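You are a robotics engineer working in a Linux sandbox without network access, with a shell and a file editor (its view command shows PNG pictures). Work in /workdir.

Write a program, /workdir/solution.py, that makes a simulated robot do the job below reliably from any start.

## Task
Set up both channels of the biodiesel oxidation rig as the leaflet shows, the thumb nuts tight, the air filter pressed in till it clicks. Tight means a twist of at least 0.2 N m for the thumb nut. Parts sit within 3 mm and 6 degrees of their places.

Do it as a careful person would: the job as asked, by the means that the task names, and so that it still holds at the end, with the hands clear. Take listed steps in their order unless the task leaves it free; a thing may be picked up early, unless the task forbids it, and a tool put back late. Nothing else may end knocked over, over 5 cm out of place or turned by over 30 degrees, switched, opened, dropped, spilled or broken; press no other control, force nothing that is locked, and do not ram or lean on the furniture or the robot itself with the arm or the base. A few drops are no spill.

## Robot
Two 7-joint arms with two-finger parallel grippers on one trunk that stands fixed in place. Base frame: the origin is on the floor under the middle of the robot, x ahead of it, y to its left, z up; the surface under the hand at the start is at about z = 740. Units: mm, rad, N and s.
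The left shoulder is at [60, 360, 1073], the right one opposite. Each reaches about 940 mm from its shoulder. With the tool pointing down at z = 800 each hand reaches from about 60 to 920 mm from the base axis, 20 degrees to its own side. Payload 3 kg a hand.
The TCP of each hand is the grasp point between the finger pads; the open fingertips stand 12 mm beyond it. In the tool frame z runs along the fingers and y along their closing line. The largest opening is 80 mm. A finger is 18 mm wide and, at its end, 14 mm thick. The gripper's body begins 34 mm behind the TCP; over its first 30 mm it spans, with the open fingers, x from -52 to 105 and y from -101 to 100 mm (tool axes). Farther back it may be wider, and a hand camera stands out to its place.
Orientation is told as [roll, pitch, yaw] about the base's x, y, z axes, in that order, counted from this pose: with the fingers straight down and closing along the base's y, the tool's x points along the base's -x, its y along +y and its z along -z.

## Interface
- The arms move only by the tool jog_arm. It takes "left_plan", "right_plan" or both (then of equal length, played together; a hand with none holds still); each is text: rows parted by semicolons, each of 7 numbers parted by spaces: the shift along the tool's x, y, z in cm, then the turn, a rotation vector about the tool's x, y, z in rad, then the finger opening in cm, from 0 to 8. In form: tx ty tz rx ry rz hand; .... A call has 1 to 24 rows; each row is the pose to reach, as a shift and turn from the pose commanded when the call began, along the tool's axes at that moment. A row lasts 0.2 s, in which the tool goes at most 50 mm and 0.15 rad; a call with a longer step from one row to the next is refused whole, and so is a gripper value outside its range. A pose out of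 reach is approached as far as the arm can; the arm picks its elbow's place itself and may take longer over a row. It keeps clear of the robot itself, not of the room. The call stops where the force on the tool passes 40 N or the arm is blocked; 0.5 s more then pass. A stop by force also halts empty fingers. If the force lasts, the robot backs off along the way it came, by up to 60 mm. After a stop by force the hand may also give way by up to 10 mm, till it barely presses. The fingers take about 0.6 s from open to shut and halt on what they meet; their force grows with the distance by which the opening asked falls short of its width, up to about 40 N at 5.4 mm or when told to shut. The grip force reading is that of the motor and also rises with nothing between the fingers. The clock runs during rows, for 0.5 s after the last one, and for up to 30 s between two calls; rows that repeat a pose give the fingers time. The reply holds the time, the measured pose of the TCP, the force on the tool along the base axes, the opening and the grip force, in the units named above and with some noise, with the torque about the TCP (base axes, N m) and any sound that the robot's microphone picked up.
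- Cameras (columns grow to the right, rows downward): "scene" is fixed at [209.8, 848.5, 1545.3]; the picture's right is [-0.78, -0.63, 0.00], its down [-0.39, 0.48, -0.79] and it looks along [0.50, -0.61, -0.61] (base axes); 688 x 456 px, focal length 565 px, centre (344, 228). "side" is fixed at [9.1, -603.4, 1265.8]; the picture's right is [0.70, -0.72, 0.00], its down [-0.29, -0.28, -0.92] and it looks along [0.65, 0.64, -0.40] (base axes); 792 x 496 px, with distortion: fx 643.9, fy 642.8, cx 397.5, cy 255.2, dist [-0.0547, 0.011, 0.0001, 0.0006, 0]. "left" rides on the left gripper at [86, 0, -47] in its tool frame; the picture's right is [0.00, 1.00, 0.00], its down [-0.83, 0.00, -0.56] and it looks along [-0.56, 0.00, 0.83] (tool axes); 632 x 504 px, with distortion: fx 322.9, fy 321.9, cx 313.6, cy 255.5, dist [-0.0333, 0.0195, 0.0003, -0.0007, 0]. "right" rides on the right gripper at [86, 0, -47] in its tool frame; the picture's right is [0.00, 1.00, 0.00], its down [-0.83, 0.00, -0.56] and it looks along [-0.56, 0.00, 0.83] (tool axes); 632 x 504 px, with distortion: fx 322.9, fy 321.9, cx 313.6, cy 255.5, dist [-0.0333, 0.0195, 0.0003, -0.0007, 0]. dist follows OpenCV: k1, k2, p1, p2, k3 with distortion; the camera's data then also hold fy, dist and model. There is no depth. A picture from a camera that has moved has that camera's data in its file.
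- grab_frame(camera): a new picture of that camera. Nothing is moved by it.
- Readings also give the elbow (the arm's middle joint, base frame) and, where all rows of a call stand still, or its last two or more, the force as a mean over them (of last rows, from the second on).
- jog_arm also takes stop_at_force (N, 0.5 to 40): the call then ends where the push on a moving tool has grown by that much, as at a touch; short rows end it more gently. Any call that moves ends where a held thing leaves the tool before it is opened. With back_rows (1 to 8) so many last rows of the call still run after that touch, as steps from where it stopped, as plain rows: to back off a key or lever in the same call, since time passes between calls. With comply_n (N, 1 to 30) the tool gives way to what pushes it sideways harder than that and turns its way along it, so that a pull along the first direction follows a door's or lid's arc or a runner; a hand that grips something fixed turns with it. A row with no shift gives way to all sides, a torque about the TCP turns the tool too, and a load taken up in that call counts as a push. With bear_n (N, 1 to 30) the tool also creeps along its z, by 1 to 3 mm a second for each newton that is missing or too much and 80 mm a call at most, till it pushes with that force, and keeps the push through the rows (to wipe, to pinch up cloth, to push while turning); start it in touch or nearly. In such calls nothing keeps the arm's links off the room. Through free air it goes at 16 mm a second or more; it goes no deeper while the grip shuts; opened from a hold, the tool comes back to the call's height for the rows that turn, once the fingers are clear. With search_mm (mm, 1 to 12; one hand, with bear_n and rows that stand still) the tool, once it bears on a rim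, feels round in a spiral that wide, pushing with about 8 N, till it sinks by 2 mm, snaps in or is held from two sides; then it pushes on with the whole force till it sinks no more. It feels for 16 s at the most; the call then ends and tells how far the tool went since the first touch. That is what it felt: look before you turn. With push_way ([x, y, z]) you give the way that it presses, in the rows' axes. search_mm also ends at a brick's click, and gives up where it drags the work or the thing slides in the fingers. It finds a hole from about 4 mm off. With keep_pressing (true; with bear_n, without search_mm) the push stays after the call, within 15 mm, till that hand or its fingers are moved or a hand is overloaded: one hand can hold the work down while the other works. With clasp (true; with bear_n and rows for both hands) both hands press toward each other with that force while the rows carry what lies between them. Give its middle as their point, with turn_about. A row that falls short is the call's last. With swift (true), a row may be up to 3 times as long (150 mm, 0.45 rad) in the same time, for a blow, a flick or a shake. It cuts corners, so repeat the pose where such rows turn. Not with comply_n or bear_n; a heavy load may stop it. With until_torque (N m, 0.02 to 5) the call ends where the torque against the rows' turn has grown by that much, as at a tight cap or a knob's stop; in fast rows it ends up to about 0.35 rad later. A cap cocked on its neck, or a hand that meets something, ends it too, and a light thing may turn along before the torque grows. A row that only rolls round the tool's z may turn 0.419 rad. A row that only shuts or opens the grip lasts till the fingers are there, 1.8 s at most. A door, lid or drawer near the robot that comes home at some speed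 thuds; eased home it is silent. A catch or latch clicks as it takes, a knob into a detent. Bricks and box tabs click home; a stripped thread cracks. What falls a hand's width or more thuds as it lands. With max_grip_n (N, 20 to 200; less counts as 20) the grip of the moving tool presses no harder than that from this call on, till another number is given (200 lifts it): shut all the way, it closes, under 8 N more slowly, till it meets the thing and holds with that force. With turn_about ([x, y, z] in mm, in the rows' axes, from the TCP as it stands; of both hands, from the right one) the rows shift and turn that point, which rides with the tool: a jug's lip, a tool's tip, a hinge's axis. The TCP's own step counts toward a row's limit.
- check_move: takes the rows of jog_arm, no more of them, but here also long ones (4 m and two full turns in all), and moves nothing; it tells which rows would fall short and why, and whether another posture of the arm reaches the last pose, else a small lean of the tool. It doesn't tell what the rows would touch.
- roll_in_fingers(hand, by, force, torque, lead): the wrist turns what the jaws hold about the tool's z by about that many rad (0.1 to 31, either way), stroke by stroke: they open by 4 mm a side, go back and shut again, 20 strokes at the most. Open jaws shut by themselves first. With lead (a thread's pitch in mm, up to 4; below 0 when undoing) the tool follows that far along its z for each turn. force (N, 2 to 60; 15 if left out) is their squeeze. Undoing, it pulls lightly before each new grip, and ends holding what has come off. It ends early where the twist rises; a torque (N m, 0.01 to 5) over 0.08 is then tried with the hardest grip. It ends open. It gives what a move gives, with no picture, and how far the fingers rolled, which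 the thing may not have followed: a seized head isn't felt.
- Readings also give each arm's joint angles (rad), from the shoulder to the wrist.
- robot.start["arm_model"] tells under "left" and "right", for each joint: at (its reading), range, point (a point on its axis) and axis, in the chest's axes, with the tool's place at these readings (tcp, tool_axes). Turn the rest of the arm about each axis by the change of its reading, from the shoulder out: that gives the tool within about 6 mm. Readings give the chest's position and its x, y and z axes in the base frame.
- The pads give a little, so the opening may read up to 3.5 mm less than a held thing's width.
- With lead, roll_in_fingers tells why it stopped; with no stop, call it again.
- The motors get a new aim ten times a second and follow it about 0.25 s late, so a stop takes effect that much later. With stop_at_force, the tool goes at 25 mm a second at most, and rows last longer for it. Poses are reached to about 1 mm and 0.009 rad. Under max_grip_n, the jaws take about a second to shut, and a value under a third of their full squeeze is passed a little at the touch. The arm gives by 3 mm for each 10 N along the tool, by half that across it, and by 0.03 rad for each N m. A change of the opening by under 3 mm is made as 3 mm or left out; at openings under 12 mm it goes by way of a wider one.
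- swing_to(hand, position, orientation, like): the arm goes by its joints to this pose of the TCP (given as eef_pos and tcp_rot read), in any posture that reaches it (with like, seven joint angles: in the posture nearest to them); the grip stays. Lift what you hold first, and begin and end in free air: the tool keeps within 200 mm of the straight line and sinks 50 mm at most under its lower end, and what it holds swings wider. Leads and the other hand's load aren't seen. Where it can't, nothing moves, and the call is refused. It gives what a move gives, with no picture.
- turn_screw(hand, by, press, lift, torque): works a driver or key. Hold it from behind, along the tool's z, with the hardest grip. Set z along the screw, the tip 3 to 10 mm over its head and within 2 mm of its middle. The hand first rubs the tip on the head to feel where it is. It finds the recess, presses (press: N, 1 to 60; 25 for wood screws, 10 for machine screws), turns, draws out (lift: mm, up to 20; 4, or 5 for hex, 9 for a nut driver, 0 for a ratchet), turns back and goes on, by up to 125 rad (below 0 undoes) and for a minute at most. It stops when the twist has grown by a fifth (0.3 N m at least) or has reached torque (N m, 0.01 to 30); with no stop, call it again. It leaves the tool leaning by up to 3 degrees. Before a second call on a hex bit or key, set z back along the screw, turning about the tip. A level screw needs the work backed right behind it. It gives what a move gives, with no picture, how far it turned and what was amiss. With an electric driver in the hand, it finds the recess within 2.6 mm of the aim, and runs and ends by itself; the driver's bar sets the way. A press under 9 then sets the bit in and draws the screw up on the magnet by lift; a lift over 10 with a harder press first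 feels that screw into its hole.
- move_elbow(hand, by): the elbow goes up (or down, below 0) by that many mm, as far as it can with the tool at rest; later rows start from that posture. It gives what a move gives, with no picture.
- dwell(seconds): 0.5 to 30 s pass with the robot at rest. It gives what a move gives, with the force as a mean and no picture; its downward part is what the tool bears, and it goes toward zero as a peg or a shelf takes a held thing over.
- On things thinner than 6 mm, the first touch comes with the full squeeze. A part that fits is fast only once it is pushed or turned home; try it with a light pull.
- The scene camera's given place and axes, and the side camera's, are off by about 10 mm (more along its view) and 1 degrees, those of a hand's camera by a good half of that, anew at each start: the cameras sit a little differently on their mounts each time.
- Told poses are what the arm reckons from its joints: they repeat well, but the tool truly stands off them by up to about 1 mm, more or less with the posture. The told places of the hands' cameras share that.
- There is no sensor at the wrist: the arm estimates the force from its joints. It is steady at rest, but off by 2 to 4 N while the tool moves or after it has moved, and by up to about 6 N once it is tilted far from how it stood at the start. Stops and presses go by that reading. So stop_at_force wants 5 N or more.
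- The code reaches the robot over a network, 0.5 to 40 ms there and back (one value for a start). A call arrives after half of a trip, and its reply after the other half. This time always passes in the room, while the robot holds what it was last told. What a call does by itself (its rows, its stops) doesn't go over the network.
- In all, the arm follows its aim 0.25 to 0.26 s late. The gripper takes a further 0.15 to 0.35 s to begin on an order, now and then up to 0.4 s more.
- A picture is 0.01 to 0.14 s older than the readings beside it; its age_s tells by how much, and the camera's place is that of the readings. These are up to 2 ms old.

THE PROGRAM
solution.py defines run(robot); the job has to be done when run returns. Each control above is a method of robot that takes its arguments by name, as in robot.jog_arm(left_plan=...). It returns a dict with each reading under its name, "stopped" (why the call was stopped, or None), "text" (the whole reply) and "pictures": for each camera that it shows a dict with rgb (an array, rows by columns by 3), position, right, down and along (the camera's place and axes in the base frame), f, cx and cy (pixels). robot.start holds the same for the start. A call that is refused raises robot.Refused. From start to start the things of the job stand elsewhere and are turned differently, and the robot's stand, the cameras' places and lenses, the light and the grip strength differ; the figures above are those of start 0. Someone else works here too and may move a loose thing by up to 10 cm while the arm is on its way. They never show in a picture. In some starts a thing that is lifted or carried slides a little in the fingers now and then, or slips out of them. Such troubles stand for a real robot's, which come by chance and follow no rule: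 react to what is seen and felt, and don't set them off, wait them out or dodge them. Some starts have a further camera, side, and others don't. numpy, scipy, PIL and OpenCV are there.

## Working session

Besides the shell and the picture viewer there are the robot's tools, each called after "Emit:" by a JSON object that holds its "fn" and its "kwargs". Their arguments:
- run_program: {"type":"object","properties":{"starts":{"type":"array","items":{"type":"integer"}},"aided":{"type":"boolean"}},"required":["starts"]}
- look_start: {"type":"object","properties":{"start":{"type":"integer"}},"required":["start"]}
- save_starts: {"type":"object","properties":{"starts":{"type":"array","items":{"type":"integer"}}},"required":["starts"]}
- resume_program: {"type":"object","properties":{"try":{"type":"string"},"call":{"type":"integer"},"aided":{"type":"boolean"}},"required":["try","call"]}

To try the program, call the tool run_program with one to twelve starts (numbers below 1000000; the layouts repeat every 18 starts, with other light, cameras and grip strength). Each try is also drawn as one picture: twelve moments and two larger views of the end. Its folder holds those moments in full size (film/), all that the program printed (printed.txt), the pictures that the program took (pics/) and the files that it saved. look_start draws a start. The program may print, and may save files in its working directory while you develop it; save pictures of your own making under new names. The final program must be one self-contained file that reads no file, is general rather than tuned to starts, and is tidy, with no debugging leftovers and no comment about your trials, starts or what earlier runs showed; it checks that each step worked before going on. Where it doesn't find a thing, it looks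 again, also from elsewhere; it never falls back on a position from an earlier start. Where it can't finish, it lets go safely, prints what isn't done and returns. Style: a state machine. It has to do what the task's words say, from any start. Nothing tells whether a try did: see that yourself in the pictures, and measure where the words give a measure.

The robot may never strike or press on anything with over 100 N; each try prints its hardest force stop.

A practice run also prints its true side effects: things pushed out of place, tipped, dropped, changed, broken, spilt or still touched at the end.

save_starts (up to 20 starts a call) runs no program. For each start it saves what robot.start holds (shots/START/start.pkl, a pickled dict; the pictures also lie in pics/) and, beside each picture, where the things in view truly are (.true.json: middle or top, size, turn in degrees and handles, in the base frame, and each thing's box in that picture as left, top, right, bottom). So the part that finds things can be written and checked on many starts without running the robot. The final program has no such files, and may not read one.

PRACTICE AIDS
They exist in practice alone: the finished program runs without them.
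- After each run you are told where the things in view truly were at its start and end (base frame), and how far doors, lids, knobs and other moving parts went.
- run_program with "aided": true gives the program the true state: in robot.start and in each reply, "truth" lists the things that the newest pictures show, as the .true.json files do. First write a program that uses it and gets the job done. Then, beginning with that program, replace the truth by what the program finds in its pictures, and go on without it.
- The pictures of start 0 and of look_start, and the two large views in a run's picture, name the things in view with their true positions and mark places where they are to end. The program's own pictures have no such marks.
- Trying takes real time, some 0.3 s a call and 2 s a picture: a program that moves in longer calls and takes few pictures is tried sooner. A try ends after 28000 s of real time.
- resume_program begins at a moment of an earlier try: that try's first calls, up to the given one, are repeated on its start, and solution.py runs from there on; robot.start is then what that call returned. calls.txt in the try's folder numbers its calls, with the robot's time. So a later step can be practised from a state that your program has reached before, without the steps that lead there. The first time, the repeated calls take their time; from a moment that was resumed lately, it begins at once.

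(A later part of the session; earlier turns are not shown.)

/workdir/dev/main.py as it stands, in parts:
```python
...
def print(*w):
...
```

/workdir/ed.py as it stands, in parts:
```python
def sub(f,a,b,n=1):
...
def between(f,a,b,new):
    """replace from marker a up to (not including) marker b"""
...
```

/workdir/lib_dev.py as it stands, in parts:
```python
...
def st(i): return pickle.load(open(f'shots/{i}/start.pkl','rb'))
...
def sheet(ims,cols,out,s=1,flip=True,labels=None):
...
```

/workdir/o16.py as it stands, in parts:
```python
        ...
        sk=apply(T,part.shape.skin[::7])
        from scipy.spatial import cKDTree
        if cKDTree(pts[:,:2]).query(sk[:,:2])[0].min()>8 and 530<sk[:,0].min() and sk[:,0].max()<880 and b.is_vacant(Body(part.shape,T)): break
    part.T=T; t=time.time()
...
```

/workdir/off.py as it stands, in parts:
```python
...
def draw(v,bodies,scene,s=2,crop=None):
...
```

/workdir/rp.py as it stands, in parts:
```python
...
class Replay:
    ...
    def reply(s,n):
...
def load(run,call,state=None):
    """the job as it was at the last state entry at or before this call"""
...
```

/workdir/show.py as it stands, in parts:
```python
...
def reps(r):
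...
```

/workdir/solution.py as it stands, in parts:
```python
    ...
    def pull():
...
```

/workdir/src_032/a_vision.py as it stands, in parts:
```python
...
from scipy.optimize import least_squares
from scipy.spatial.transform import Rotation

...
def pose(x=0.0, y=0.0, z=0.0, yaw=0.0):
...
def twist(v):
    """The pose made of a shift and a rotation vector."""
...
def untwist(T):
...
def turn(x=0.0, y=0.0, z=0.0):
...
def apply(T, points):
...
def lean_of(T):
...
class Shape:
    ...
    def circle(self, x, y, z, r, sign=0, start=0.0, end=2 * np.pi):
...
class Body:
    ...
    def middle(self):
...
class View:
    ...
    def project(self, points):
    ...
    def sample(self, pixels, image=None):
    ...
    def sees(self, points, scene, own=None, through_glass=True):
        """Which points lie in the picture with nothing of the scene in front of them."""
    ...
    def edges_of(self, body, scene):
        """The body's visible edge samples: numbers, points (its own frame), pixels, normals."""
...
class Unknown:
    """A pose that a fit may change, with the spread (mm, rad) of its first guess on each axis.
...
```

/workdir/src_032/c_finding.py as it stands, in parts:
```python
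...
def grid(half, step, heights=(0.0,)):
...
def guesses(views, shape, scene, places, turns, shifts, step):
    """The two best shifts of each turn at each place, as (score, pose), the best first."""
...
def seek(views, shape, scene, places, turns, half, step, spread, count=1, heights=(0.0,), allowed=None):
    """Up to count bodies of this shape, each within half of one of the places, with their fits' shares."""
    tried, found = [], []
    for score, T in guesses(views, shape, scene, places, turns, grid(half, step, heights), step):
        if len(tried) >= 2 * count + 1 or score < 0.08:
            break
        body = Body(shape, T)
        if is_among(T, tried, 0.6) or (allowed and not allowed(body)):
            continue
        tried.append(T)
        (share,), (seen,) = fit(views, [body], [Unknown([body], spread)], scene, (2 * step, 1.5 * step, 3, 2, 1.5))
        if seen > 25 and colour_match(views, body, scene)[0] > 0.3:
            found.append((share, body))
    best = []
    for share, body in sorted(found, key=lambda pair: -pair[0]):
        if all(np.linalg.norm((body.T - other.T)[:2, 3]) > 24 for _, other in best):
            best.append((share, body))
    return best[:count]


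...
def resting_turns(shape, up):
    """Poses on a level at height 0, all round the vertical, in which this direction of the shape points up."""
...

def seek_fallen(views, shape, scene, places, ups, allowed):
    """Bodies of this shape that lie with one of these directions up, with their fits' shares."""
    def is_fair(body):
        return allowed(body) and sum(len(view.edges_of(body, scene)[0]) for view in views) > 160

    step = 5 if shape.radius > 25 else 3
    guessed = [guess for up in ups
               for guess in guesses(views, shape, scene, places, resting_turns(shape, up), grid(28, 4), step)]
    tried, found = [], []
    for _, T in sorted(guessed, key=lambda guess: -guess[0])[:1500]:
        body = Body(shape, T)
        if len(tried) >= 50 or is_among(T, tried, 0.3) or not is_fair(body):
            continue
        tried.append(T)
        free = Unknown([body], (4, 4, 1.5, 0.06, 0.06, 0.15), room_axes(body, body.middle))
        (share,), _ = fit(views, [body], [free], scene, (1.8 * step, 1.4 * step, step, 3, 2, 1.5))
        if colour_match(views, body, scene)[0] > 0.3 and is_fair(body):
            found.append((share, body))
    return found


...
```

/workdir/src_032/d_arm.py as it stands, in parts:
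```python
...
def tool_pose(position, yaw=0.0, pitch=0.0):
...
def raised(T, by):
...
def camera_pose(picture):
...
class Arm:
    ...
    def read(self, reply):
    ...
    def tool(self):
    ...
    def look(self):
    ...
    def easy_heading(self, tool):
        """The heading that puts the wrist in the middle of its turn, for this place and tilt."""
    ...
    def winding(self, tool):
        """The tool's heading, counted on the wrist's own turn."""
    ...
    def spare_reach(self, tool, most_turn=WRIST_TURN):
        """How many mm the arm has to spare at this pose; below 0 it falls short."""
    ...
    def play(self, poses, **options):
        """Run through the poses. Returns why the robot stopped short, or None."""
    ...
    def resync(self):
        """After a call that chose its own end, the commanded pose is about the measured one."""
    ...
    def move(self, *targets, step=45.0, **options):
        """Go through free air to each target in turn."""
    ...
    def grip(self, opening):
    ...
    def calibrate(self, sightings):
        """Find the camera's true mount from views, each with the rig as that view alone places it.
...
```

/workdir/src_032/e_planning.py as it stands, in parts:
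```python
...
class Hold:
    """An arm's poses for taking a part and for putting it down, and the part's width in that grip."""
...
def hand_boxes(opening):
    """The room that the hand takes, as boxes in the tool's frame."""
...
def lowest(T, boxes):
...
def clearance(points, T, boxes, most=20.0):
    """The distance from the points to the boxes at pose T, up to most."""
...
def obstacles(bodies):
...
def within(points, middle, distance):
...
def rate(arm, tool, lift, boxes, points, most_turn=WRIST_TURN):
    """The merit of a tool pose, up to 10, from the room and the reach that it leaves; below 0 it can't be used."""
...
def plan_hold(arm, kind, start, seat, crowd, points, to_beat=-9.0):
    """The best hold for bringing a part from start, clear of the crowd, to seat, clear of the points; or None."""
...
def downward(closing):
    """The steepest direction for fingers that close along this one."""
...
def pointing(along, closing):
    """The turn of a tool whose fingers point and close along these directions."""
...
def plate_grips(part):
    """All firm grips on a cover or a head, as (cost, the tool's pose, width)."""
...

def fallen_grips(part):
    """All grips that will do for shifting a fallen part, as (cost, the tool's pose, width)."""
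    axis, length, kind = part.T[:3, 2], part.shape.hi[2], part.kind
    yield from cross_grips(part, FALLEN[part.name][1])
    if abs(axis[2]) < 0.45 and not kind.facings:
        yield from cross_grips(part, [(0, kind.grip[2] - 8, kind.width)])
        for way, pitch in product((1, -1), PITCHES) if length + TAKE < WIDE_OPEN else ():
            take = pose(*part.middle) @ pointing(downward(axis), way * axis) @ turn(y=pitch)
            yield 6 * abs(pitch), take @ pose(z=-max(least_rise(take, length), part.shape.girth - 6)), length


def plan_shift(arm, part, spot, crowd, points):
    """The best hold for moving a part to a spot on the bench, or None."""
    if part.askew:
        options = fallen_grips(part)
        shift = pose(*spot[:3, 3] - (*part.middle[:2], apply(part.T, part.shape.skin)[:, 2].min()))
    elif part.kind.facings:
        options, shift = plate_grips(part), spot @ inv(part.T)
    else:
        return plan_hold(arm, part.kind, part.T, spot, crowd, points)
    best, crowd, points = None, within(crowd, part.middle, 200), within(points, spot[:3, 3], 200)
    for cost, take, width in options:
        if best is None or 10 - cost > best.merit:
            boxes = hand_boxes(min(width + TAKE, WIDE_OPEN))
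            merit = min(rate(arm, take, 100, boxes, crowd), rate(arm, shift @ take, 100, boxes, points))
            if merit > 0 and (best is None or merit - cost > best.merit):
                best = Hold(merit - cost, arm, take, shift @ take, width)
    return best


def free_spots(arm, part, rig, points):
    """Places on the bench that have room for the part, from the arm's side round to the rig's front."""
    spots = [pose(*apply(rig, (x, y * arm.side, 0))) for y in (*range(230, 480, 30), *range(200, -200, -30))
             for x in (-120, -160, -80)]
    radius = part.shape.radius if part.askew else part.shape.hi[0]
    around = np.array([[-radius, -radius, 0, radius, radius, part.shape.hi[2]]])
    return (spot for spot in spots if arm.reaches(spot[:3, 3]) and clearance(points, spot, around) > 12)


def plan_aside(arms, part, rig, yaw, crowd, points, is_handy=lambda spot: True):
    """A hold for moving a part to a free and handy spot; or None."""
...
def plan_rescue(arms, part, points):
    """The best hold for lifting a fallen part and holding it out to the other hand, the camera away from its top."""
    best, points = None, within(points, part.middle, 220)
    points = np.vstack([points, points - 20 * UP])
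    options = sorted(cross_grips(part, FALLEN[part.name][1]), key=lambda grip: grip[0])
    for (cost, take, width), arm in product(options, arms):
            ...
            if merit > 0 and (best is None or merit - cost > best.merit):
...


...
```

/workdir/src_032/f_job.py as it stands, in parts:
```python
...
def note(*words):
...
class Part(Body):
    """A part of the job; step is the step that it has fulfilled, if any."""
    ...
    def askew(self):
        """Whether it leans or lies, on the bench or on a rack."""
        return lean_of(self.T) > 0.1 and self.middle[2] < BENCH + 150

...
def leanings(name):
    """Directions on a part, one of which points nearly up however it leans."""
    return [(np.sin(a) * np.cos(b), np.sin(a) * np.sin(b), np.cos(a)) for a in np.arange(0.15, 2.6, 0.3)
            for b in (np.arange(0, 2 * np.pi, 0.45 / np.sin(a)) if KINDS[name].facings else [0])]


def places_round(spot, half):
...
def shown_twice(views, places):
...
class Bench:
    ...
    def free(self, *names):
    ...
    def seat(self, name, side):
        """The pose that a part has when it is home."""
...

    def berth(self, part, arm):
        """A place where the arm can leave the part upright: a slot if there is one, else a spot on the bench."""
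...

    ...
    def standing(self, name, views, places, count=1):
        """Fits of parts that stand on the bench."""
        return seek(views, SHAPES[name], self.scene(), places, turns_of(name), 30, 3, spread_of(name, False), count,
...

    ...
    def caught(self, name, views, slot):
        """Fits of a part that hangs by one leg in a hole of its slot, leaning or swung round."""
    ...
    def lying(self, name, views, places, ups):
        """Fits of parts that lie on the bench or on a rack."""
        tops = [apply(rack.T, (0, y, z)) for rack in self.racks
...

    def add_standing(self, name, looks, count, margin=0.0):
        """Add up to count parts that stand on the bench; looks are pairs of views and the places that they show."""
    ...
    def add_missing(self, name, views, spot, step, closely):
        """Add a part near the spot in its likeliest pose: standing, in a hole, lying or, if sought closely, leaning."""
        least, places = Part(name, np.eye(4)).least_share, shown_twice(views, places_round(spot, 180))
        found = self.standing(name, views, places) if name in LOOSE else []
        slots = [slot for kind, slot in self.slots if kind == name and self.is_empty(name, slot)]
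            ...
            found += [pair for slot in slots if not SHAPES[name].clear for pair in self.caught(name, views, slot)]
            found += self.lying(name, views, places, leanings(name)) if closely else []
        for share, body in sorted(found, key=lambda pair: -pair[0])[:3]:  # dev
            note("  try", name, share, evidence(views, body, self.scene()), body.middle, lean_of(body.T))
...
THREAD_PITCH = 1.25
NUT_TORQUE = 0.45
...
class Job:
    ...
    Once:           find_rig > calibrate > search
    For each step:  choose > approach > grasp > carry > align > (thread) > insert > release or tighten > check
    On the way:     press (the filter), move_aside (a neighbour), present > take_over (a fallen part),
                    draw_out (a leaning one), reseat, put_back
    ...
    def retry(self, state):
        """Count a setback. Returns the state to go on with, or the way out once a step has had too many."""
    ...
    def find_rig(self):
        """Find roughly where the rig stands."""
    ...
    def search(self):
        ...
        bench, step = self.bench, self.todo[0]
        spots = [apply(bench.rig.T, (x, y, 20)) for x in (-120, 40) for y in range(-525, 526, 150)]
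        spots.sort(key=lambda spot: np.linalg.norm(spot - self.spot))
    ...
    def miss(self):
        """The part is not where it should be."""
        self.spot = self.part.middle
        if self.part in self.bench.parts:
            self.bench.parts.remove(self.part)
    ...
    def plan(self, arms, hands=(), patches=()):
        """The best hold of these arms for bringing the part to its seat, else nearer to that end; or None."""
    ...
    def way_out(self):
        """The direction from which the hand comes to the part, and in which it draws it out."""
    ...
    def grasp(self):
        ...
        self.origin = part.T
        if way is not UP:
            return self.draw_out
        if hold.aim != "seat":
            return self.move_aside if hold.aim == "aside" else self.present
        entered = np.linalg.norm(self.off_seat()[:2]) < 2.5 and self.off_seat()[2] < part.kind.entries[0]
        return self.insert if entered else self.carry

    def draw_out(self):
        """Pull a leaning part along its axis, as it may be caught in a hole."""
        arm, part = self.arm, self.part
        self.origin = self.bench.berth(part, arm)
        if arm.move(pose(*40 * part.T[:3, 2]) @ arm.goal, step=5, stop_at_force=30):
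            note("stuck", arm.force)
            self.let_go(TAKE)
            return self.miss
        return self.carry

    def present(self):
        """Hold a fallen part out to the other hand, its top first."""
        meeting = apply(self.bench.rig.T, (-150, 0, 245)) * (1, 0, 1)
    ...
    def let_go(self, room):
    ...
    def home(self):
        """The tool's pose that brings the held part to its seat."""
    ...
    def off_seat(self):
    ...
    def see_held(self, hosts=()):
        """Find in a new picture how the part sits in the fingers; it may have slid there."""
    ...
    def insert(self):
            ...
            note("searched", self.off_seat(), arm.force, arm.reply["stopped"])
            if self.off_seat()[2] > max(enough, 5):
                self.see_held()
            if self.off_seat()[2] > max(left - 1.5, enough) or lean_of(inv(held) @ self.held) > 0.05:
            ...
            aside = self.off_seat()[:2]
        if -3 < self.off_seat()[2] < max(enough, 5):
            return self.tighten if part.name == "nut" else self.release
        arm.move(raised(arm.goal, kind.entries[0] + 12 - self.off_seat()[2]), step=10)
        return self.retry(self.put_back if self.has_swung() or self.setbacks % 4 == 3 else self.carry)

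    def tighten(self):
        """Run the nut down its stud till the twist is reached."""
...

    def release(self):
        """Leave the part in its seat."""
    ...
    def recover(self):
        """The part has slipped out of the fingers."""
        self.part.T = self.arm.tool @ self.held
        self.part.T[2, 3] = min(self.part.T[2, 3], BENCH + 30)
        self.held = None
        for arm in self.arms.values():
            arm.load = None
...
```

```bash
cd /workdir && cat > /tmp/e1.py <<'E'
from ed import *
# ---- finding
between('c','def seek_fallen(','    tried, found = [], []\n    for _, T in sorted(guessed','''def colour_patches(views, colour, scene, spot):
    """The middles of the patches of space round the spot that show this colour, though no known part is there."""
    points = spot + grid(140, 4, np.arange(-90, 90, 4))
    masks = [view.mask(colour) for view in views]
    for (view, mask), body in product(zip(views, masks), scene[1:]):
        for pixel in view.project(apply(body.T, body.shape.skin)) if body.shape.colour == colour else ():
            radius = 4 * view.f[0] / np.linalg.norm(body.middle - view.eye)
            cv2.circle(mask, tuple(int(v) for v in pixel), int(radius) + 1, np.nan, -1)
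    shown = np.array([view.sample(view.project(points), mask) for view, mask in zip(views, masks)])
    some = (shown > 0.5).sum(0) > 1
    points, shown = points[some], shown[:, some]
    seen = np.array([view.sees(points, scene) for view in views])
    points = points[(seen * ((shown > 0.5) - 2.0 * (shown < 0.5))).sum(0) > 1]
    while len(points) > 3:
        crowding = cKDTree(points).query_ball_point(points, 12, return_length=True)
        near = np.linalg.norm(points - points[crowding.argmax()], axis=1) < 35
        yield points[near].mean(0)
        points = points[~near]


def seek_fallen(views, shape, scene, places, ups, allowed, perched=False):
    """Bodies of this shape that have one of these directions up, with their fits' shares.

    They rest on the level of one of the places or, if perched, have the middle of their colour near it.
    """
    def is_fair(body):
        return allowed(body) and sum(len(view.edges_of(body, scene)[0]) for view in views) > 160

    step, guessed = 5 if shape.radius > 25 else 3, []
    for up in ups:
        turns, shifts = resting_turns(shape, up), grid(28, 4)
        if perched:
            turns = [pose(z=-apply(T, shape.spots.mean(0))[2]) @ T for T in turns]
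            shifts = step * grid(2.5, 0.85, np.arange(-3, 3.1, 0.75))
        guessed += guesses(views, shape, scene, places, turns, shifts, step)
''')
sub('c','free = Unknown([body], (4, 4, 1.5, 0.06, 0.06, 0.15)','free = Unknown([body], (4, 4, 4 if perched else 1.5, 0.06, 0.06, 0.15)')
sub('a','from scipy.spatial.transform import Rotation','from scipy.spatial import cKDTree\nfrom scipy.spatial.transform import Rotation')
# ---- bench
sub('f','''        """Whether it leans or lies, on the bench or on a rack."""
        return lean_of(self.T) > 0.1 and self.middle[2] < BENCH + 150''','''        """Whether it leans or lies, other than high up in a hand."""
        return lean_of(self.T) > 0.1 and self.middle[2] < BENCH + 200''')
sub('f','np.arange(0.15, 2.6, 0.3)','np.arange(0.15, np.pi, 0.3)')
sub('f','''    def add_standing(self, name, looks''','''    def perched(self, name, views, spot):
        """Fits of parts that rest anyhow on other things, sought where their colour shows."""
        shape, scene = SHAPES[name], self.scene()
        places = list(islice(colour_patches(views, shape.colour, scene, spot), 5 if shape.colour == "black" else 2))
        note("patches", name, np.array(places))
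        return seek_fallen(views, shape, scene, places, leanings(name), self.is_vacant, perched=True)

    def add_standing(self, name, looks''')
sub('f','''        least, places = Part(name, np.eye(4)).least_share, shown_twice(views, places_round(spot, 180))
''','''        deck = [apply(self.rig.T, (x, y, DECK)) for x in (-32, 24) for y in range(-135, 136, 54)]
        least, places = Part(name, np.eye(4)).least_share, shown_twice(views, places_round(spot, 180) + deck)
''')
sub('f','''            found += self.lying(name, views, places, leanings(name)) if closely else []
''','''            found += self.perched(name, views, spot) if SHAPES[name].colour else []
        if closely and all(share < least + 0.2 for share, _ in found):
            found += self.lying(name, views, places, leanings(name))
''')
sub('f','"""Fits of parts that lie on the bench or on a rack."""','"""Fits of parts that lie at these places or on a rack."""')
sub('f','"""Fits of parts that stand on the bench."""','"""Fits of parts that stand at these places."""')
sub('f','''    def berth(self, part, arm):''','''    def below(self, point):
        """The spot to look at for what has come down from this point."""
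        x, y, _ = apply(inv(self.rig.T), point)
        return apply(self.rig.T, (x, y, 85 if abs(x) < 75 and abs(y) < 160 else 25))

    def berth(self, part, arm):''')
sub('f','''        spots = [apply(bench.rig.T, (x, y, 20)) for x in (-120, 40) for y in range(-525, 526, 150)]''','''        spots = [bench.below(apply(bench.rig.T, (x, y, 0))) for x in (-120, 40) for y in range(-525, 526, 150)]''')
sub('f','''        self.spot = self.part.middle
        if self.part in self.bench.parts:''','''        self.spot = self.bench.below(self.part.middle)
        if self.part in self.bench.parts:''')
sub('f','''        self.part.T = self.arm.tool @ self.held
        self.part.T[2, 3] = min(self.part.T[2, 3], BENCH + 30)
        self.held = None
''','''        self.part.T, self.held = self.arm.tool @ self.held, None
''')
sub('f','''        if arm.move(pose(*40 * part.T[:3, 2]) @ arm.goal, step=5, stop_at_force=30):''','''        if arm.move(pose(*40 * (UP if part.kind.flat else part.T[:3, 2])) @ arm.goal, step=5, stop_at_force=30):''')
sub('f','"""Pull a leaning part along its axis, as it may be caught in a hole."""','"""Pull a leaning part out slowly, as it may be caught in a hole or on a stud."""')
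# ---- inserting
sub('f','''            if self.off_seat()[2] > max(enough, 5):
                self.see_held()''','''            if self.off_seat()[2] > max(enough, 5) or kind.flat:
                self.see_held()''')
sub('f','''        if -3 < self.off_seat()[2] < max(enough, 5):
            return self.tighten if part.name == "nut" else self.release
''','''        if -3 < self.off_seat()[2] < max(enough, 5) and not (kind.flat and lean_of(arm.tool @ self.held) > 0.08):
            return self.engage if part.name == "nut" else self.release
''')
between('f','    def tighten(self):','    def release(self):','''    def engage(self):
        """Start the nut's thread without letting go, and try it with a light pull."""
        arm = self.arm
        for end in (2.3, -2.3):
            angle, nut = arm.easy_heading(arm.goal) + end - arm.winding(arm.goal), arm.goal @ self.held
            angles = np.linspace(0, angle, int(abs(angle) / 0.13) + 2)
            arm.play([nut @ pose(yaw=a) @ inv(self.held) for a in angles], bear_n=5)
        rest = arm.tool
        arm.play([raised(rest, height) for height in (1.5, 3, 4.5, 6, 6)], stop_at_force=10)
        note("pulled", (arm.tool - rest)[:3, 3], arm.force, self.off_seat(), arm.reply["stopped"])
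        if arm.tool[2, 3] > rest[2, 3] + 3.5:
            return self.retry(self.carry)
        arm.play([rest] * 2)
        arm.load = None
        arm.grip(self.hold.width + TAKE)
        return self.tighten

    def tighten(self):
        """Run the nut down its stud till the twist is reached."""
        arm, tight, height = self.arm, False, self.off_seat()[2]
        self.held = inv(tool_pose(self.part.kind.grip))
        while not tight and height > -9:
            self.hold.put = arm.tool
            arm.move(raised(self.home(), max(height, 0)))
            arm.read(self.robot.roll_in_fingers(hand=arm.name, by=16, force=15, torque=NUT_TORQUE, lead=THREAD_PITCH))
            arm.resync()
            if arm.gap < self.hold.width / 2:
                raise Slipped
            tight = "rose to the torque" in arm.reply["text"]
            height -= max(arm.reply["fingers rolled"], 4) * THREAD_PITCH / (2 * np.pi)
            note("rolled", arm.reply["fingers rolled"], tight, height, self.off_seat(), arm.heard[-20:])
        self.let_go(TAKE)
        return self.check if tight else self.miss

''')
sub('f','''    For each step:  choose > approach > grasp > carry > align > (thread) > insert > release or tighten > check
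''','''    For each step:  choose > approach > grasp > carry > align > (thread) > insert > release > check
    For a nut:      ... > insert > engage > tighten > check
''')
E
python3 /tmp/e1.py && grep -n "self.spot = " src/f_job.py; python3 - <<'E'
import pickle
for i in range(18):
    s=pickle.load(open(f'/workdir/shots/{i}/start.pkl','rb')); print(i,s['left_eef_pos'],s['right_eef_pos'])
E
for i in 108 109; do grep -m1 -A2 "^#1 " runs/031_start$i/log.txt | head -3;  python3 -c "
from show import reps
print(reps('031_start$i')[0][2]['left_eef_pos'])"; done
```

```text
278:        self.spot = None    # where a missing part is looked for first
386:        self.spot = rig.T[:3, 3]
434:        self.spot = self.bench.below(self.part.middle)
512:            self.spot = part.middle
0 [601.5, 224.9, 1118.8] [527.8, -179.0, 1127.2]
1 [469.3, 250.6, 1064.4] [489.0, -191.6, 1081.5]
2 [628.2, 265.3, 1115.0] [527.7, -184.6, 1117.4]
3 [576.3, 297.6, 1146.0] [497.9, -271.9, 1130.4]
4 [522.2, 248.2, 1130.8] [454.8, -241.2, 1060.5]
5 [501.8, 262.4, 1155.2] [583.0, -284.5, 1077.8]
6 [485.3, 227.7, 1143.7] [589.5, -180.4, 1118.2]
7 [528.5, 245.8, 1150.8] [573.9, -242.5, 1055.1]
8 [573.3, 284.0, 1050.2] [540.4, -276.8, 1054.6]
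9 [543.9, 191.7, 1096.7] [497.5, -173.7, 1064.2]
10 [615.4, 325.0, 1069.3] [491.7, -208.0, 1077.6]
11 [475.4, 232.0, 1142.7] [540.5, -248.2, 1133.9]
12 [591.6, 288.5, 1116.7] [523.2, -203.0, 1087.9]
13 [640.6, 271.2, 1098.1] [506.0, -166.6, 1083.2]
14 [615.4, 192.8, 1049.9] [612.8, -269.1, 1124.7]
15 [525.0, 258.2, 1076.5] [562.7, -197.9, 1142.3]
16 [598.3, 306.6, 1080.4] [567.2, -304.6, 1117.7]
17 [596.9, 238.6, 1118.1] [533.2, -262.8, 1135.7]
#1 jog_arm {'right_plan': '6 rows .. 11.55149 -16.43013 4.85258 -0.00106 -0.00042 -0.00043 8.00000'}
time_s: 3.1
left_eef_pos: [641.0, 209.1, 1067.8]
[641.0, 209.3, 1068.0]
#1 jog_arm {'right_plan': '7 rows .. 9.45954 -26.00142 4.96595 -0.00079 -0.00056 -0.00067 8.00000'}
time_s: 3.4
left_eef_pos: [524.8, 221.5, 1052.6]
[524.7, 221.7, 1052.4]
```

```bash
cd /workdir && cat > fk.py <<'E'
# offline job from the pics/ of a run without recordings
from off import *
import off
VERB=True
def note(*w):
    if VERB and w[0]!='STATE': print(*["%.2f"%x if isinstance(x,float) else x for x in w])
off.note=note
def pic(run,n,cam=None):
    f=[f for f in glob.glob(f'runs/{run}/pics/{n:03d}_*.png') if f.endswith((cam or 'left')+'.png') or (cam is None and f.endswith('right.png'))][0]
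    p=json.load(open(f[:-4]+'.json')); p['rgb']=cv2.imread(f)[:,:,::-1].copy(); return f.split('_')[-1][:-4],p
class FR:
    Refused=KeyError
    def __init__(s,run):
        s.run=run; s0=st(0); s.seq=sorted(int(f.split('/')[-1][:3]) for f in glob.glob(f'runs/{run}/pics/*t.png'))[2:]
        s.start=dict(s0,pictures={c:pic(run,0,c)[1] for c in('left','right')}); s.job=None
        for c in('left','right'): s.start.update(s.rd(c,camera_pose(s.start['pictures'][c])@inv(MOUNT),80))
    def rd(s,c,T,gap):
        return {c+'_eef_pos':list(T[:3,3]),c+'_tcp_rot':list(Rotation.from_matrix((T@DOWN)[:3,:3]).as_euler('xyz')),c+'_finger_gap':gap,c+'_force':[0,0,0],c+'_grasp_force':0,c+'_elbow':[0,0,2000],'stopped':None,'text':''}
    def jog_arm(s,**kw):
        c='left' if 'left_plan' in kw else 'right'; arm=s.job.arms[1 if c=='left' else -1]
        v=np.array(kw[c+'_plan'].split(';')[-1].split(),float)
        return s.rd(c,arm.aim@twist(np.r_[v[:3]*10,v[3:6]]),v[6]*10)
    def grab_frame(s,camera):
        c,p=pic(s.run,s.seq.pop(0)); assert c==camera
        arm=s.job.arms[1 if c=='left' else -1]; arm.reply.update(s.rd(c,camera_pose(p)@inv(MOUNT),arm.gap))
        return dict(pictures={c:p})
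def job_of(run):
    r=FR(run); job=r.job=Job(r); job.find_rig(); job.calibrate(); return job
def view_of(job,n,gap):
    c,p=pic(job.robot.run,n); arm=job.arms[1 if c=='left' else -1]; arm.gap=gap; job.robot.seq=[n]; return job.look(arm)
def seat_all(job,k):
    b=job.bench
    for step in STEPS[:k]:
        p=max(b.free(step[0]),key=lambda p:p.T[1,3]*step[1]); p.T=b.seat(*step); p.step=step
    job.todo=STEPS[k:]
    p=max(b.free(STEPS[k][0]),key=lambda p:p.T[1,3]*STEPS[k][1]); b.parts.remove(p)
E
cat > o31.py <<'E'
from fk import *
import fk
ims=[]
for run,k,ns,gap in (('032_start120',1,(83,86,88),0),('032_start116',11,(261,263,265),43)):
    fk.VERB=False; job=job_of(run); seat_all(job,k); b=job.bench
    views=[view_of(job,n,gap) for n in ns]; fk.VERB=True
    name=STEPS[k][0]; spot=b.below(b.seat(*STEPS[k])[:3,3])
    t=time.time(); f=b.perched(name,views,spot); print('perched',time.time()-t,[(round(s,2),x.middle,round(lean_of(x.T),2)) for s,x in sorted(f,key=lambda p:-p[0])[:3]])
    t=time.time(); b.add_missing(name,views,spot,STEPS[k],True); print(time.time()-t)
    p=b.parts[-1]; ims+=[draw(v,[p],b.scene(),2,40) for v in views]
    job.part=p; t=time.time(); h=job.plan([job.arms[-1],job.arms[1]]); print(time.time()-t,h and (h.merit,h.arm.name,h.aim,untwist(h.take@DOWN)))
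sheet([i for i in ims if i.size],3,'v/a.png',1,flip=False)
E
python3 o31.py
```

```text
patches probe [[686.75  36.31 804.49]]
perched 3.582585096359253 [(np.float64(0.83), array([684.81,  53.25, 801.97]), 1.58), (np.float64(0.53), array([684.4 ,  52.24, 810.25]), 1.91), (np.float64(0.49), array([679.03,  44.09, 819.28]), 2.32)]
patches probe [[686.75  36.31 804.49]]
  try probe 0.83 9.73 [684.81  53.25 801.97] 1.58
  try probe 0.82 9.69 [684.85  53.24 801.64] 1.56
  try probe 0.82 9.47 [684.84  53.24 801.65] 1.56
found probe [684.81  53.25 801.97] 1.58
14.219246625900269
7.744699478149414 None
patches head [[725.11  -2.56 880.8 ]
 [733.47  10.3  851.02]]
perched 51.4821252822876 [(np.float64(0.99), array([725.09,  -7.64, 879.18]), 0.18), (np.float64(0.99), array([724.98,  -7.86, 879.35]), 0.23), (np.float64(0.99), array([725.04,  -7.76, 879.23]), 0.2)]
patches head [[725.11  -2.56 880.8 ]
 [733.47  10.3  851.02]]
  try head 0.99 17.58 [725.09  -7.64 879.18] 0.18
  try head 0.99 17.62 [724.98  -7.86 879.35] 0.23
  try head 0.99 17.60 [725.04  -7.76 879.23] 0.20
found head [724.98  -7.77 879.24] 0.21
62.57609701156616
0.022257328033447266 (np.float64(6.140939690914916), 'right', 'seat', array([725.2 ,   6.39, 886.02,  -0.15,   0.17,   1.33]))
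```

View /workdir/v/a.png

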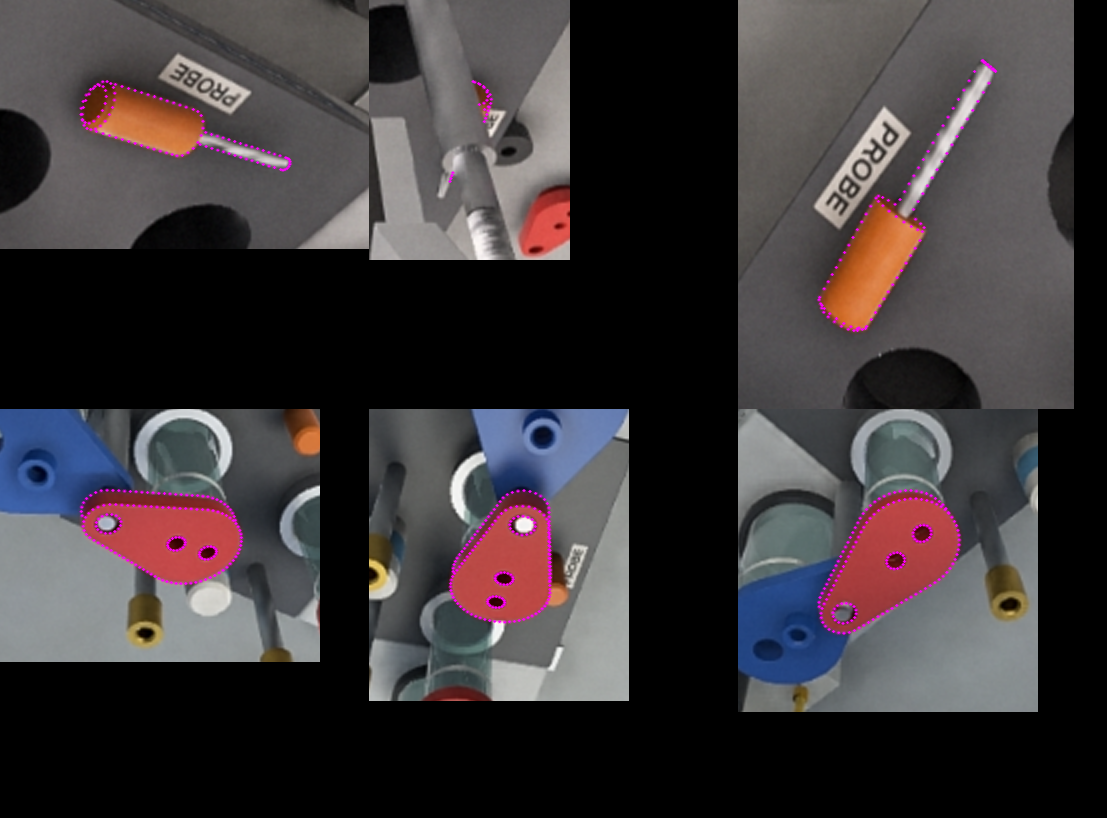

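```bash
cd /workdir && cat > o32.py <<'E'
from fk import *
import fk
fk.VERB=False; job=job_of('032_start120'); seat_all(job,1); b=job.bench
views=[view_of(job,n,0) for n in (83,86,88)]
b.add_missing('probe',views,b.below(b.seat('probe',0)[:3,3]),STEPS[1],True)
p=b.parts[-1]; print(p.T)
pts=obstacles(b.scene(p)); near=within(pts,p.middle,220)
res=[]
for cost,take,w in fallen_grips(p):
    boxes=hand_boxes(min(w+TAKE,80)); c=clearance(near,take,boxes,7)
    res.append((c,cost,w,take,[round(a.spare_reach(take)) for a in job.arms.values()]))
res.sort(key=lambda r:-r[0])
for c,cost,w,take,sp in res[:12]: print(round(c,1),round(cost,1),w,apply(inv(p.T),take[:3,3]),take[:3,1],take[:3,2],sp)
pickle.dump((p.T,b.rig.T),open('/tmp/p120.pkl','wb'))
E
python3 o32.py
```

```text
[[  0.    -0.99   0.12 680.71]
 [ -0.01  -0.12  -0.99  86.25]
 [  1.    -0.    -0.01 802.22]
 [  0.     0.     0.     1.  ]]
1.5 4.6 14 [ 7.5  -0.09 53.94] [ 0.99  0.12 -0.01] [-0.01 -0.   -1.  ] [95, 62]
1.5 6.6 14 [ 9.   -0.11 53.93] [ 0.99  0.12 -0.01] [-0.01 -0.   -1.  ] [95, 62]
1.4 7.9 14 [ 8.83  0.26 39.72] [-0.99 -0.12 -0.03] [ 0.    0.2  -0.98] [-100, 80]
1.4 4.7 14 [ 7.5   0.22 53.94] [-0.99 -0.12 -0.03] [ 0.03  0.   -1.  ] [-100, 70]
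1.4 6.7 14 [ 9.    0.26 53.93] [-0.99 -0.12 -0.03] [ 0.03  0.   -1.  ] [-100, 70]
1.4 7.0 14 [ 8.97  0.79 53.93] [0.99 0.12 0.09] [ 0.09  0.01 -1.  ] [111, -100]
0.8 7.8 14 [ 8.83 -0.11 39.72] [ 0.99  0.12 -0.01] [-0.04  0.2  -0.98] [79, 72]
0.8 5.9 14 [ 7.36  0.21 39.44] [-0.99 -0.12 -0.03] [ 0.    0.2  -0.98] [-100, 79]
0.7 3.0 14 [ 6.   -0.07 53.96] [ 0.99  0.12 -0.01] [-0.01 -0.   -1.  ] [95, 62]
0.6 7.3 14 [ 8.92  1.16 53.93] [-0.98 -0.12 -0.13] [ 0.13  0.02 -0.99] [-100, 88]
0.5 8.2 14 [ 8.8   0.77 39.72] [0.99 0.12 0.09] [ 0.06  0.21 -0.98] [96, 90]
0.5 8.2 14 [ 8.77  0.77 52.15] [0.99 0.12 0.09] [ 0.11 -0.19 -0.98] [132, -100]
```

```bash
cd /workdir && cat > /tmp/e2.py <<'E'
from ed import *
between('e','def fallen_grips(part):','def free_spots(','''def pinches(points):
    """The places (x, y, z, width) at which pads that close along y would meet two opposite sides of these points."""
    (x0, _, z0), (x1, _, z1) = points.min(0), points.max(0)
    for x in np.arange(x0 + 4, x1 - 3, 6):
        column = points[np.abs(points[:, 0] - x) < 9]
        for z in np.arange(z0 - 8, z1 - 4, 2):
            q = column[column[:, 2] < z + 12] - (x, 0, z)
            if len(q):
                lo, hi = q[:, 1].min(), q[:, 1].max()
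                ends = np.array([q[np.abs(q[:, 1] - y) < 0.5].mean(0) for y in (lo, hi)])[:, ::2]
                on_pads = (np.abs(ends - (0, 2)) < (5, 7.5)).all()
                if on_pads and 5 < hi - lo < WIDE_OPEN - TAKE and np.linalg.norm(ends[0] - ends[1]) < 4:
                    yield x, (lo + hi) / 2, z, hi - lo


def fallen_grips(part):
    """All grips that will do for shifting a fallen part, as (cost, the tool's pose, width)."""
    skin = apply(part.T, part.shape.skin)
    ways = [(np.cos(a), np.sin(a), 0) for a in np.arange(32) * np.pi / 16] + [UP, -UP]
    for closing, pitch in product(np.array(ways) @ part.T[:3, :3].T, PITCHES + (-0.7, 0.7)):
        R = pointing(downward(closing), closing) @ turn(y=pitch)
        for *place, width in pinches(apply(inv(R), skin)) if abs(closing[2]) < 0.6 else ():
            take = R @ pose(*place)
            lever = np.linalg.norm(apply(inv(take), skin.mean(0)) * (1, 0, 0.7))
            cost = 4 * abs(pitch) + 4 * abs(closing[2]) + 0.1 * lever
            if clearance(skin, take, hand_boxes(width + TAKE), 3.0) > 2.5:
                yield from ((cost + 15 * abs(skew), take @ turn(z=skew), width) for skew in (0, -0.13, 0.13))


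def overhung(points, part):
    """The points round a part, and those below them: what a hand has to pass that comes down on it."""
    points = within(points, part.middle, 220)
    high = points[points[:, 2] > part.middle[2] + 10]
    return np.vstack([points] + [high - depth * UP for depth in (15, 35, 60)])


def plan_shift(arm, part, spot, crowd, points):
    """The best hold for moving a part to a spot on the bench, or None."""
    if part.askew:
        options, crowd = fallen_grips(part), overhung(crowd, part)
        shift = pose(*spot[:3, 3] - (*part.middle[:2], apply(part.T, part.shape.skin)[:, 2].min()))
    elif part.kind.facings:
        options, shift = plate_grips(part), spot @ inv(part.T)
    else:
        return plan_hold(arm, part.kind, part.T, spot, crowd, points)
    best, crowd, points = None, within(crowd, part.middle, 200), within(points, spot[:3, 3], 200)
    for cost, take, width in sorted(options, key=lambda option: option[0]):
        if best is None or 10 - cost > best.merit:
            boxes = hand_boxes(min(width + TAKE, WIDE_OPEN))
            put = raised(shift @ take, max(BENCH + 0.5 - lowest(shift @ take, boxes), 0) * part.askew)
            merit = rate(arm, take, 100, boxes, crowd)
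            merit = merit if merit < 0 else min(merit, rate(arm, put, 100, boxes, points))
            if merit > 0 and (best is None or merit - cost > best.merit):
                best = Hold(merit - cost, arm, take, put, width)
    return best


''')
sub('e','''    best, points = None, within(points, part.middle, 220)
    points = np.vstack([points, points - 20 * UP])
''','''    best, points = None, overhung(points, part)
''')
sub('f','''        if way is not UP:
            return self.draw_out
        if hold.aim != "seat":
            return self.move_aside if hold.aim == "aside" else self.present
''','''        if part.askew:
            return self.draw_out
        if hold.aim == "aside":
            return self.move_aside
''')
between('f','    def draw_out(self):','    def present(self):','''    def draw_out(self):
        """Pull a fallen or leaning part out slowly, as it may be caught."""
        arm, part = self.arm, self.part
        if self.hold.aim == "seat":
            self.origin = self.bench.berth(part, arm)
        if arm.move(pose(*40 * (UP if part.kind.flat else self.way_out())) @ arm.goal, step=5, stop_at_force=30):
            note("stuck", arm.force)
            self.let_go(TAKE)
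            return self.miss
        return {"seat": self.carry, "aside": self.move_aside, "over": self.present}[self.hold.aim]

''')
E
python3 /tmp/e2.py && cat > o32.py <<'E'
from fk import *
import fk
fk.VERB=False; job=job_of('032_start120'); seat_all(job,1); b=job.bench
p=Part('probe',pickle.load(open('/tmp/p120.pkl','rb'))[0]); b.parts.append(p); job.part=p
t=time.time(); print(len(list(fallen_grips(p))),time.time()-t)
def show(h): print(h and (round(h.merit,1),h.arm.name,h.aim,round(h.width,1),apply(inv(job.part.T),h.take[:3,3]),h.take[:3,1],h.take[:3,2],(h.put[:3,3]).round()))
t=time.time(); show(job.plan([job.arms[-1],job.arms[1]])); print(time.time()-t)
b.parts.remove(p)
for name in KINDS:
  for up in FALLEN[name][0][:2]:
    p=Part(name,pose(620,0,BENCH)@resting_turns(SHAPES[name],up)[3]); job.part=p
    pts=obstacles([b.rig]+b.racks); t=time.time()
    h=plan_aside([job.arms[1]],p,b.rig.T,0,pts,pts); print(name,up,'%.1f s'%(time.time()-t),end=' '); show(h)
E
python3 o32.py
```

```text
11553 1.2924115657806396
(np.float64(1.4), 'right', 'aside', np.float64(64.0), array([10.2,  4.7, 32.5]), array([-0.12,  0.99,  0.01]), array([ 0.64,  0.09, -0.76]), array([ 557., -269.,  774.]))
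13.107273817062378
filter (1, 0, 0) 2.4 s (np.float64(8.1), 'left', 'aside', np.float64(21.8), array([ 8.75,  1.74, 35.5 ]), array([-0.65,  0.73, -0.2 ]), array([ 0.13, -0.15, -0.98]), array([599., 279., 760.]))
probe (1, 0, 0) 2.2 s (np.float64(4.6), 'left', 'aside', np.float64(13.9), array([ 9.25, -0.  , 64.94]), array([ 0.45, -0.89, -0.  ]), array([ 0.57,  0.29, -0.76]), array([576., 267., 756.]))
sleeve (1, 0, 0.07) 3.8 s (np.float64(8.7), 'left', 'aside', np.float64(45.9), array([ 5.79,  0.  , 46.12]), array([-0.61,  0.8 ,  0.  ]), array([-0.,  0., -1.]), array([591., 271., 769.]))
sleeve (0, 0, -1) 5.7 s (np.float64(8.8), 'left', 'aside', np.float64(40.0), array([-0.38, -0.92, 21.  ]), array([ 0.38,  0.92, -0.  ]), array([-0., -0., -1.]), array([605., 281., 777.]))
tube (1, 0, 0) 7.1 s (np.float64(8.4), 'left', 'aside', np.float64(31.6), array([ 7.69,  1.55, 64.4 ]), array([-0.3 ,  0.93, -0.2 ]), array([ 0.06, -0.19, -0.98]), array([600., 281., 763.]))
cup (1, 0, 0) 5.2 s (np.float64(9.0), 'left', 'aside', np.float64(49.7), array([ 4.85,  0.  , 46.4 ]), array([-0.44,  0.9 ,  0.  ]), array([-0.,  0., -1.]), array([594., 276., 769.]))
cup (0, 0, -1) 6.4 s (np.float64(8.5), 'left', 'aside', np.float64(49.7), array([-1.08, -2.64, 20.4 ]), array([ 0.38,  0.92, -0.  ]), array([-0., -0., -1.]), array([607., 280., 789.]))
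cover (0.24, 0, -0.97) 2.5 s (np.float64(8.2), 'left', 'aside', np.float64(53.7), array([2.81, 1.16, 2.06]), array([-0.19,  0.98, -0.09]), array([ 0.02, -0.09, -1.  ]), array([612., 288., 760.]))
head (0, 0, -1) 1.5 s (np.float64(8.4), 'left', 'aside', np.float64(23.9), array([ 2.24,  2.24, -8.  ]), array([ 0.16,  0.99, -0.  ]), array([-0., -0., -1.]), array([611., 289., 763.]))
nut (0, 0, -1) 1.9 s (np.float64(9.0), 'left', 'aside', np.float64(25.9), array([ 1.68,  2.52, -4.  ]), array([ 0.2 ,  0.98, -0.  ]), array([-0., -0., -1.]), array([601., 282., 758.]))
lance (0, 1, 0) 4.8 s (np.float64(5.5), 'left', 'aside', np.float64(14.2), array([ 21.29,  11.1 , 139.7 ]), array([ 0.31, -0.95,  0.  ]), array([ 0.61,  0.2 , -0.76]), array([581., 217., 757.]))
lance (0, -1, 0) 4.6 s (np.float64(5.4), 'left', 'aside', np.float64(14.2), array([ 21.29, -11.1 , 139.7 ]), array([ 0.31, -0.95, -0.  ]), array([ 0.61,  0.2 , -0.76]), array([540., 343., 757.]))
electrode (1, 0, 0) 3.0 s (np.float64(7.8), 'left', 'aside', np.float64(17.5), array([ 8.56,  1.7 , 58.  ]), array([-0.42,  0.89, -0.2 ]), array([ 0.08, -0.18, -0.98]), array([589., 276., 758.]))
bridge (0, 1, 0) 1.4 s (np.float64(6.2), 'left', 'aside', np.float64(51.0), array([-28.56,   9.8 ,  25.5 ]), array([ 0.49, -0.87,  0.  ]), array([ 0., -0., -1.]), array([578., 269., 755.]))
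```

```bash
cd /workdir && ls && wc -l src/*.py
```

```text
ba.py
base.py
build.py
cal007.pkl
col.py
corr_L.npy
corr_R.npy
cov.py
dev
dims.py
ed.py
ev.sh
final.py
fit13.pkl
fk.py
geo.py
head.txt
ins.py
layouts.txt
lg.sh
lib_dev.py
lp.py
m1.py
m2.py
m3.py
nt.sh
o1.py
o10.py
o11.py
o12.py
o13.py
o14.py
o15.py
o16.py
o17.py
o18.py
o19.py
o2.py
o20.py
o21.py
o22.py
o23.py
o24.py
o25.py
o26.py
o27.py
o28.py
o29.py
o3.py
o30.py
o31.py
o32.py
o4.py
o5.py
o6.py
o7.py
o8.py
o9.py
off.py
ov.py
pics
rp.py
runs
shots
show.py
slips.py
solution.py
sp.py
src
src_010
src_012
src_018
src_025
src_030
src_032
srch.py
start0
sum.sh
t1.py
t2.py
t3.py
t4.py
t5.py
tidy.py
tri.py
v
   427 src/a_vision.py
   191 src/b_shapes.py
   181 src/c_finding.py
   224 src/d_arm.py
   301 src/e_planning.py
   862 src/f_job.py
  2186 total
```

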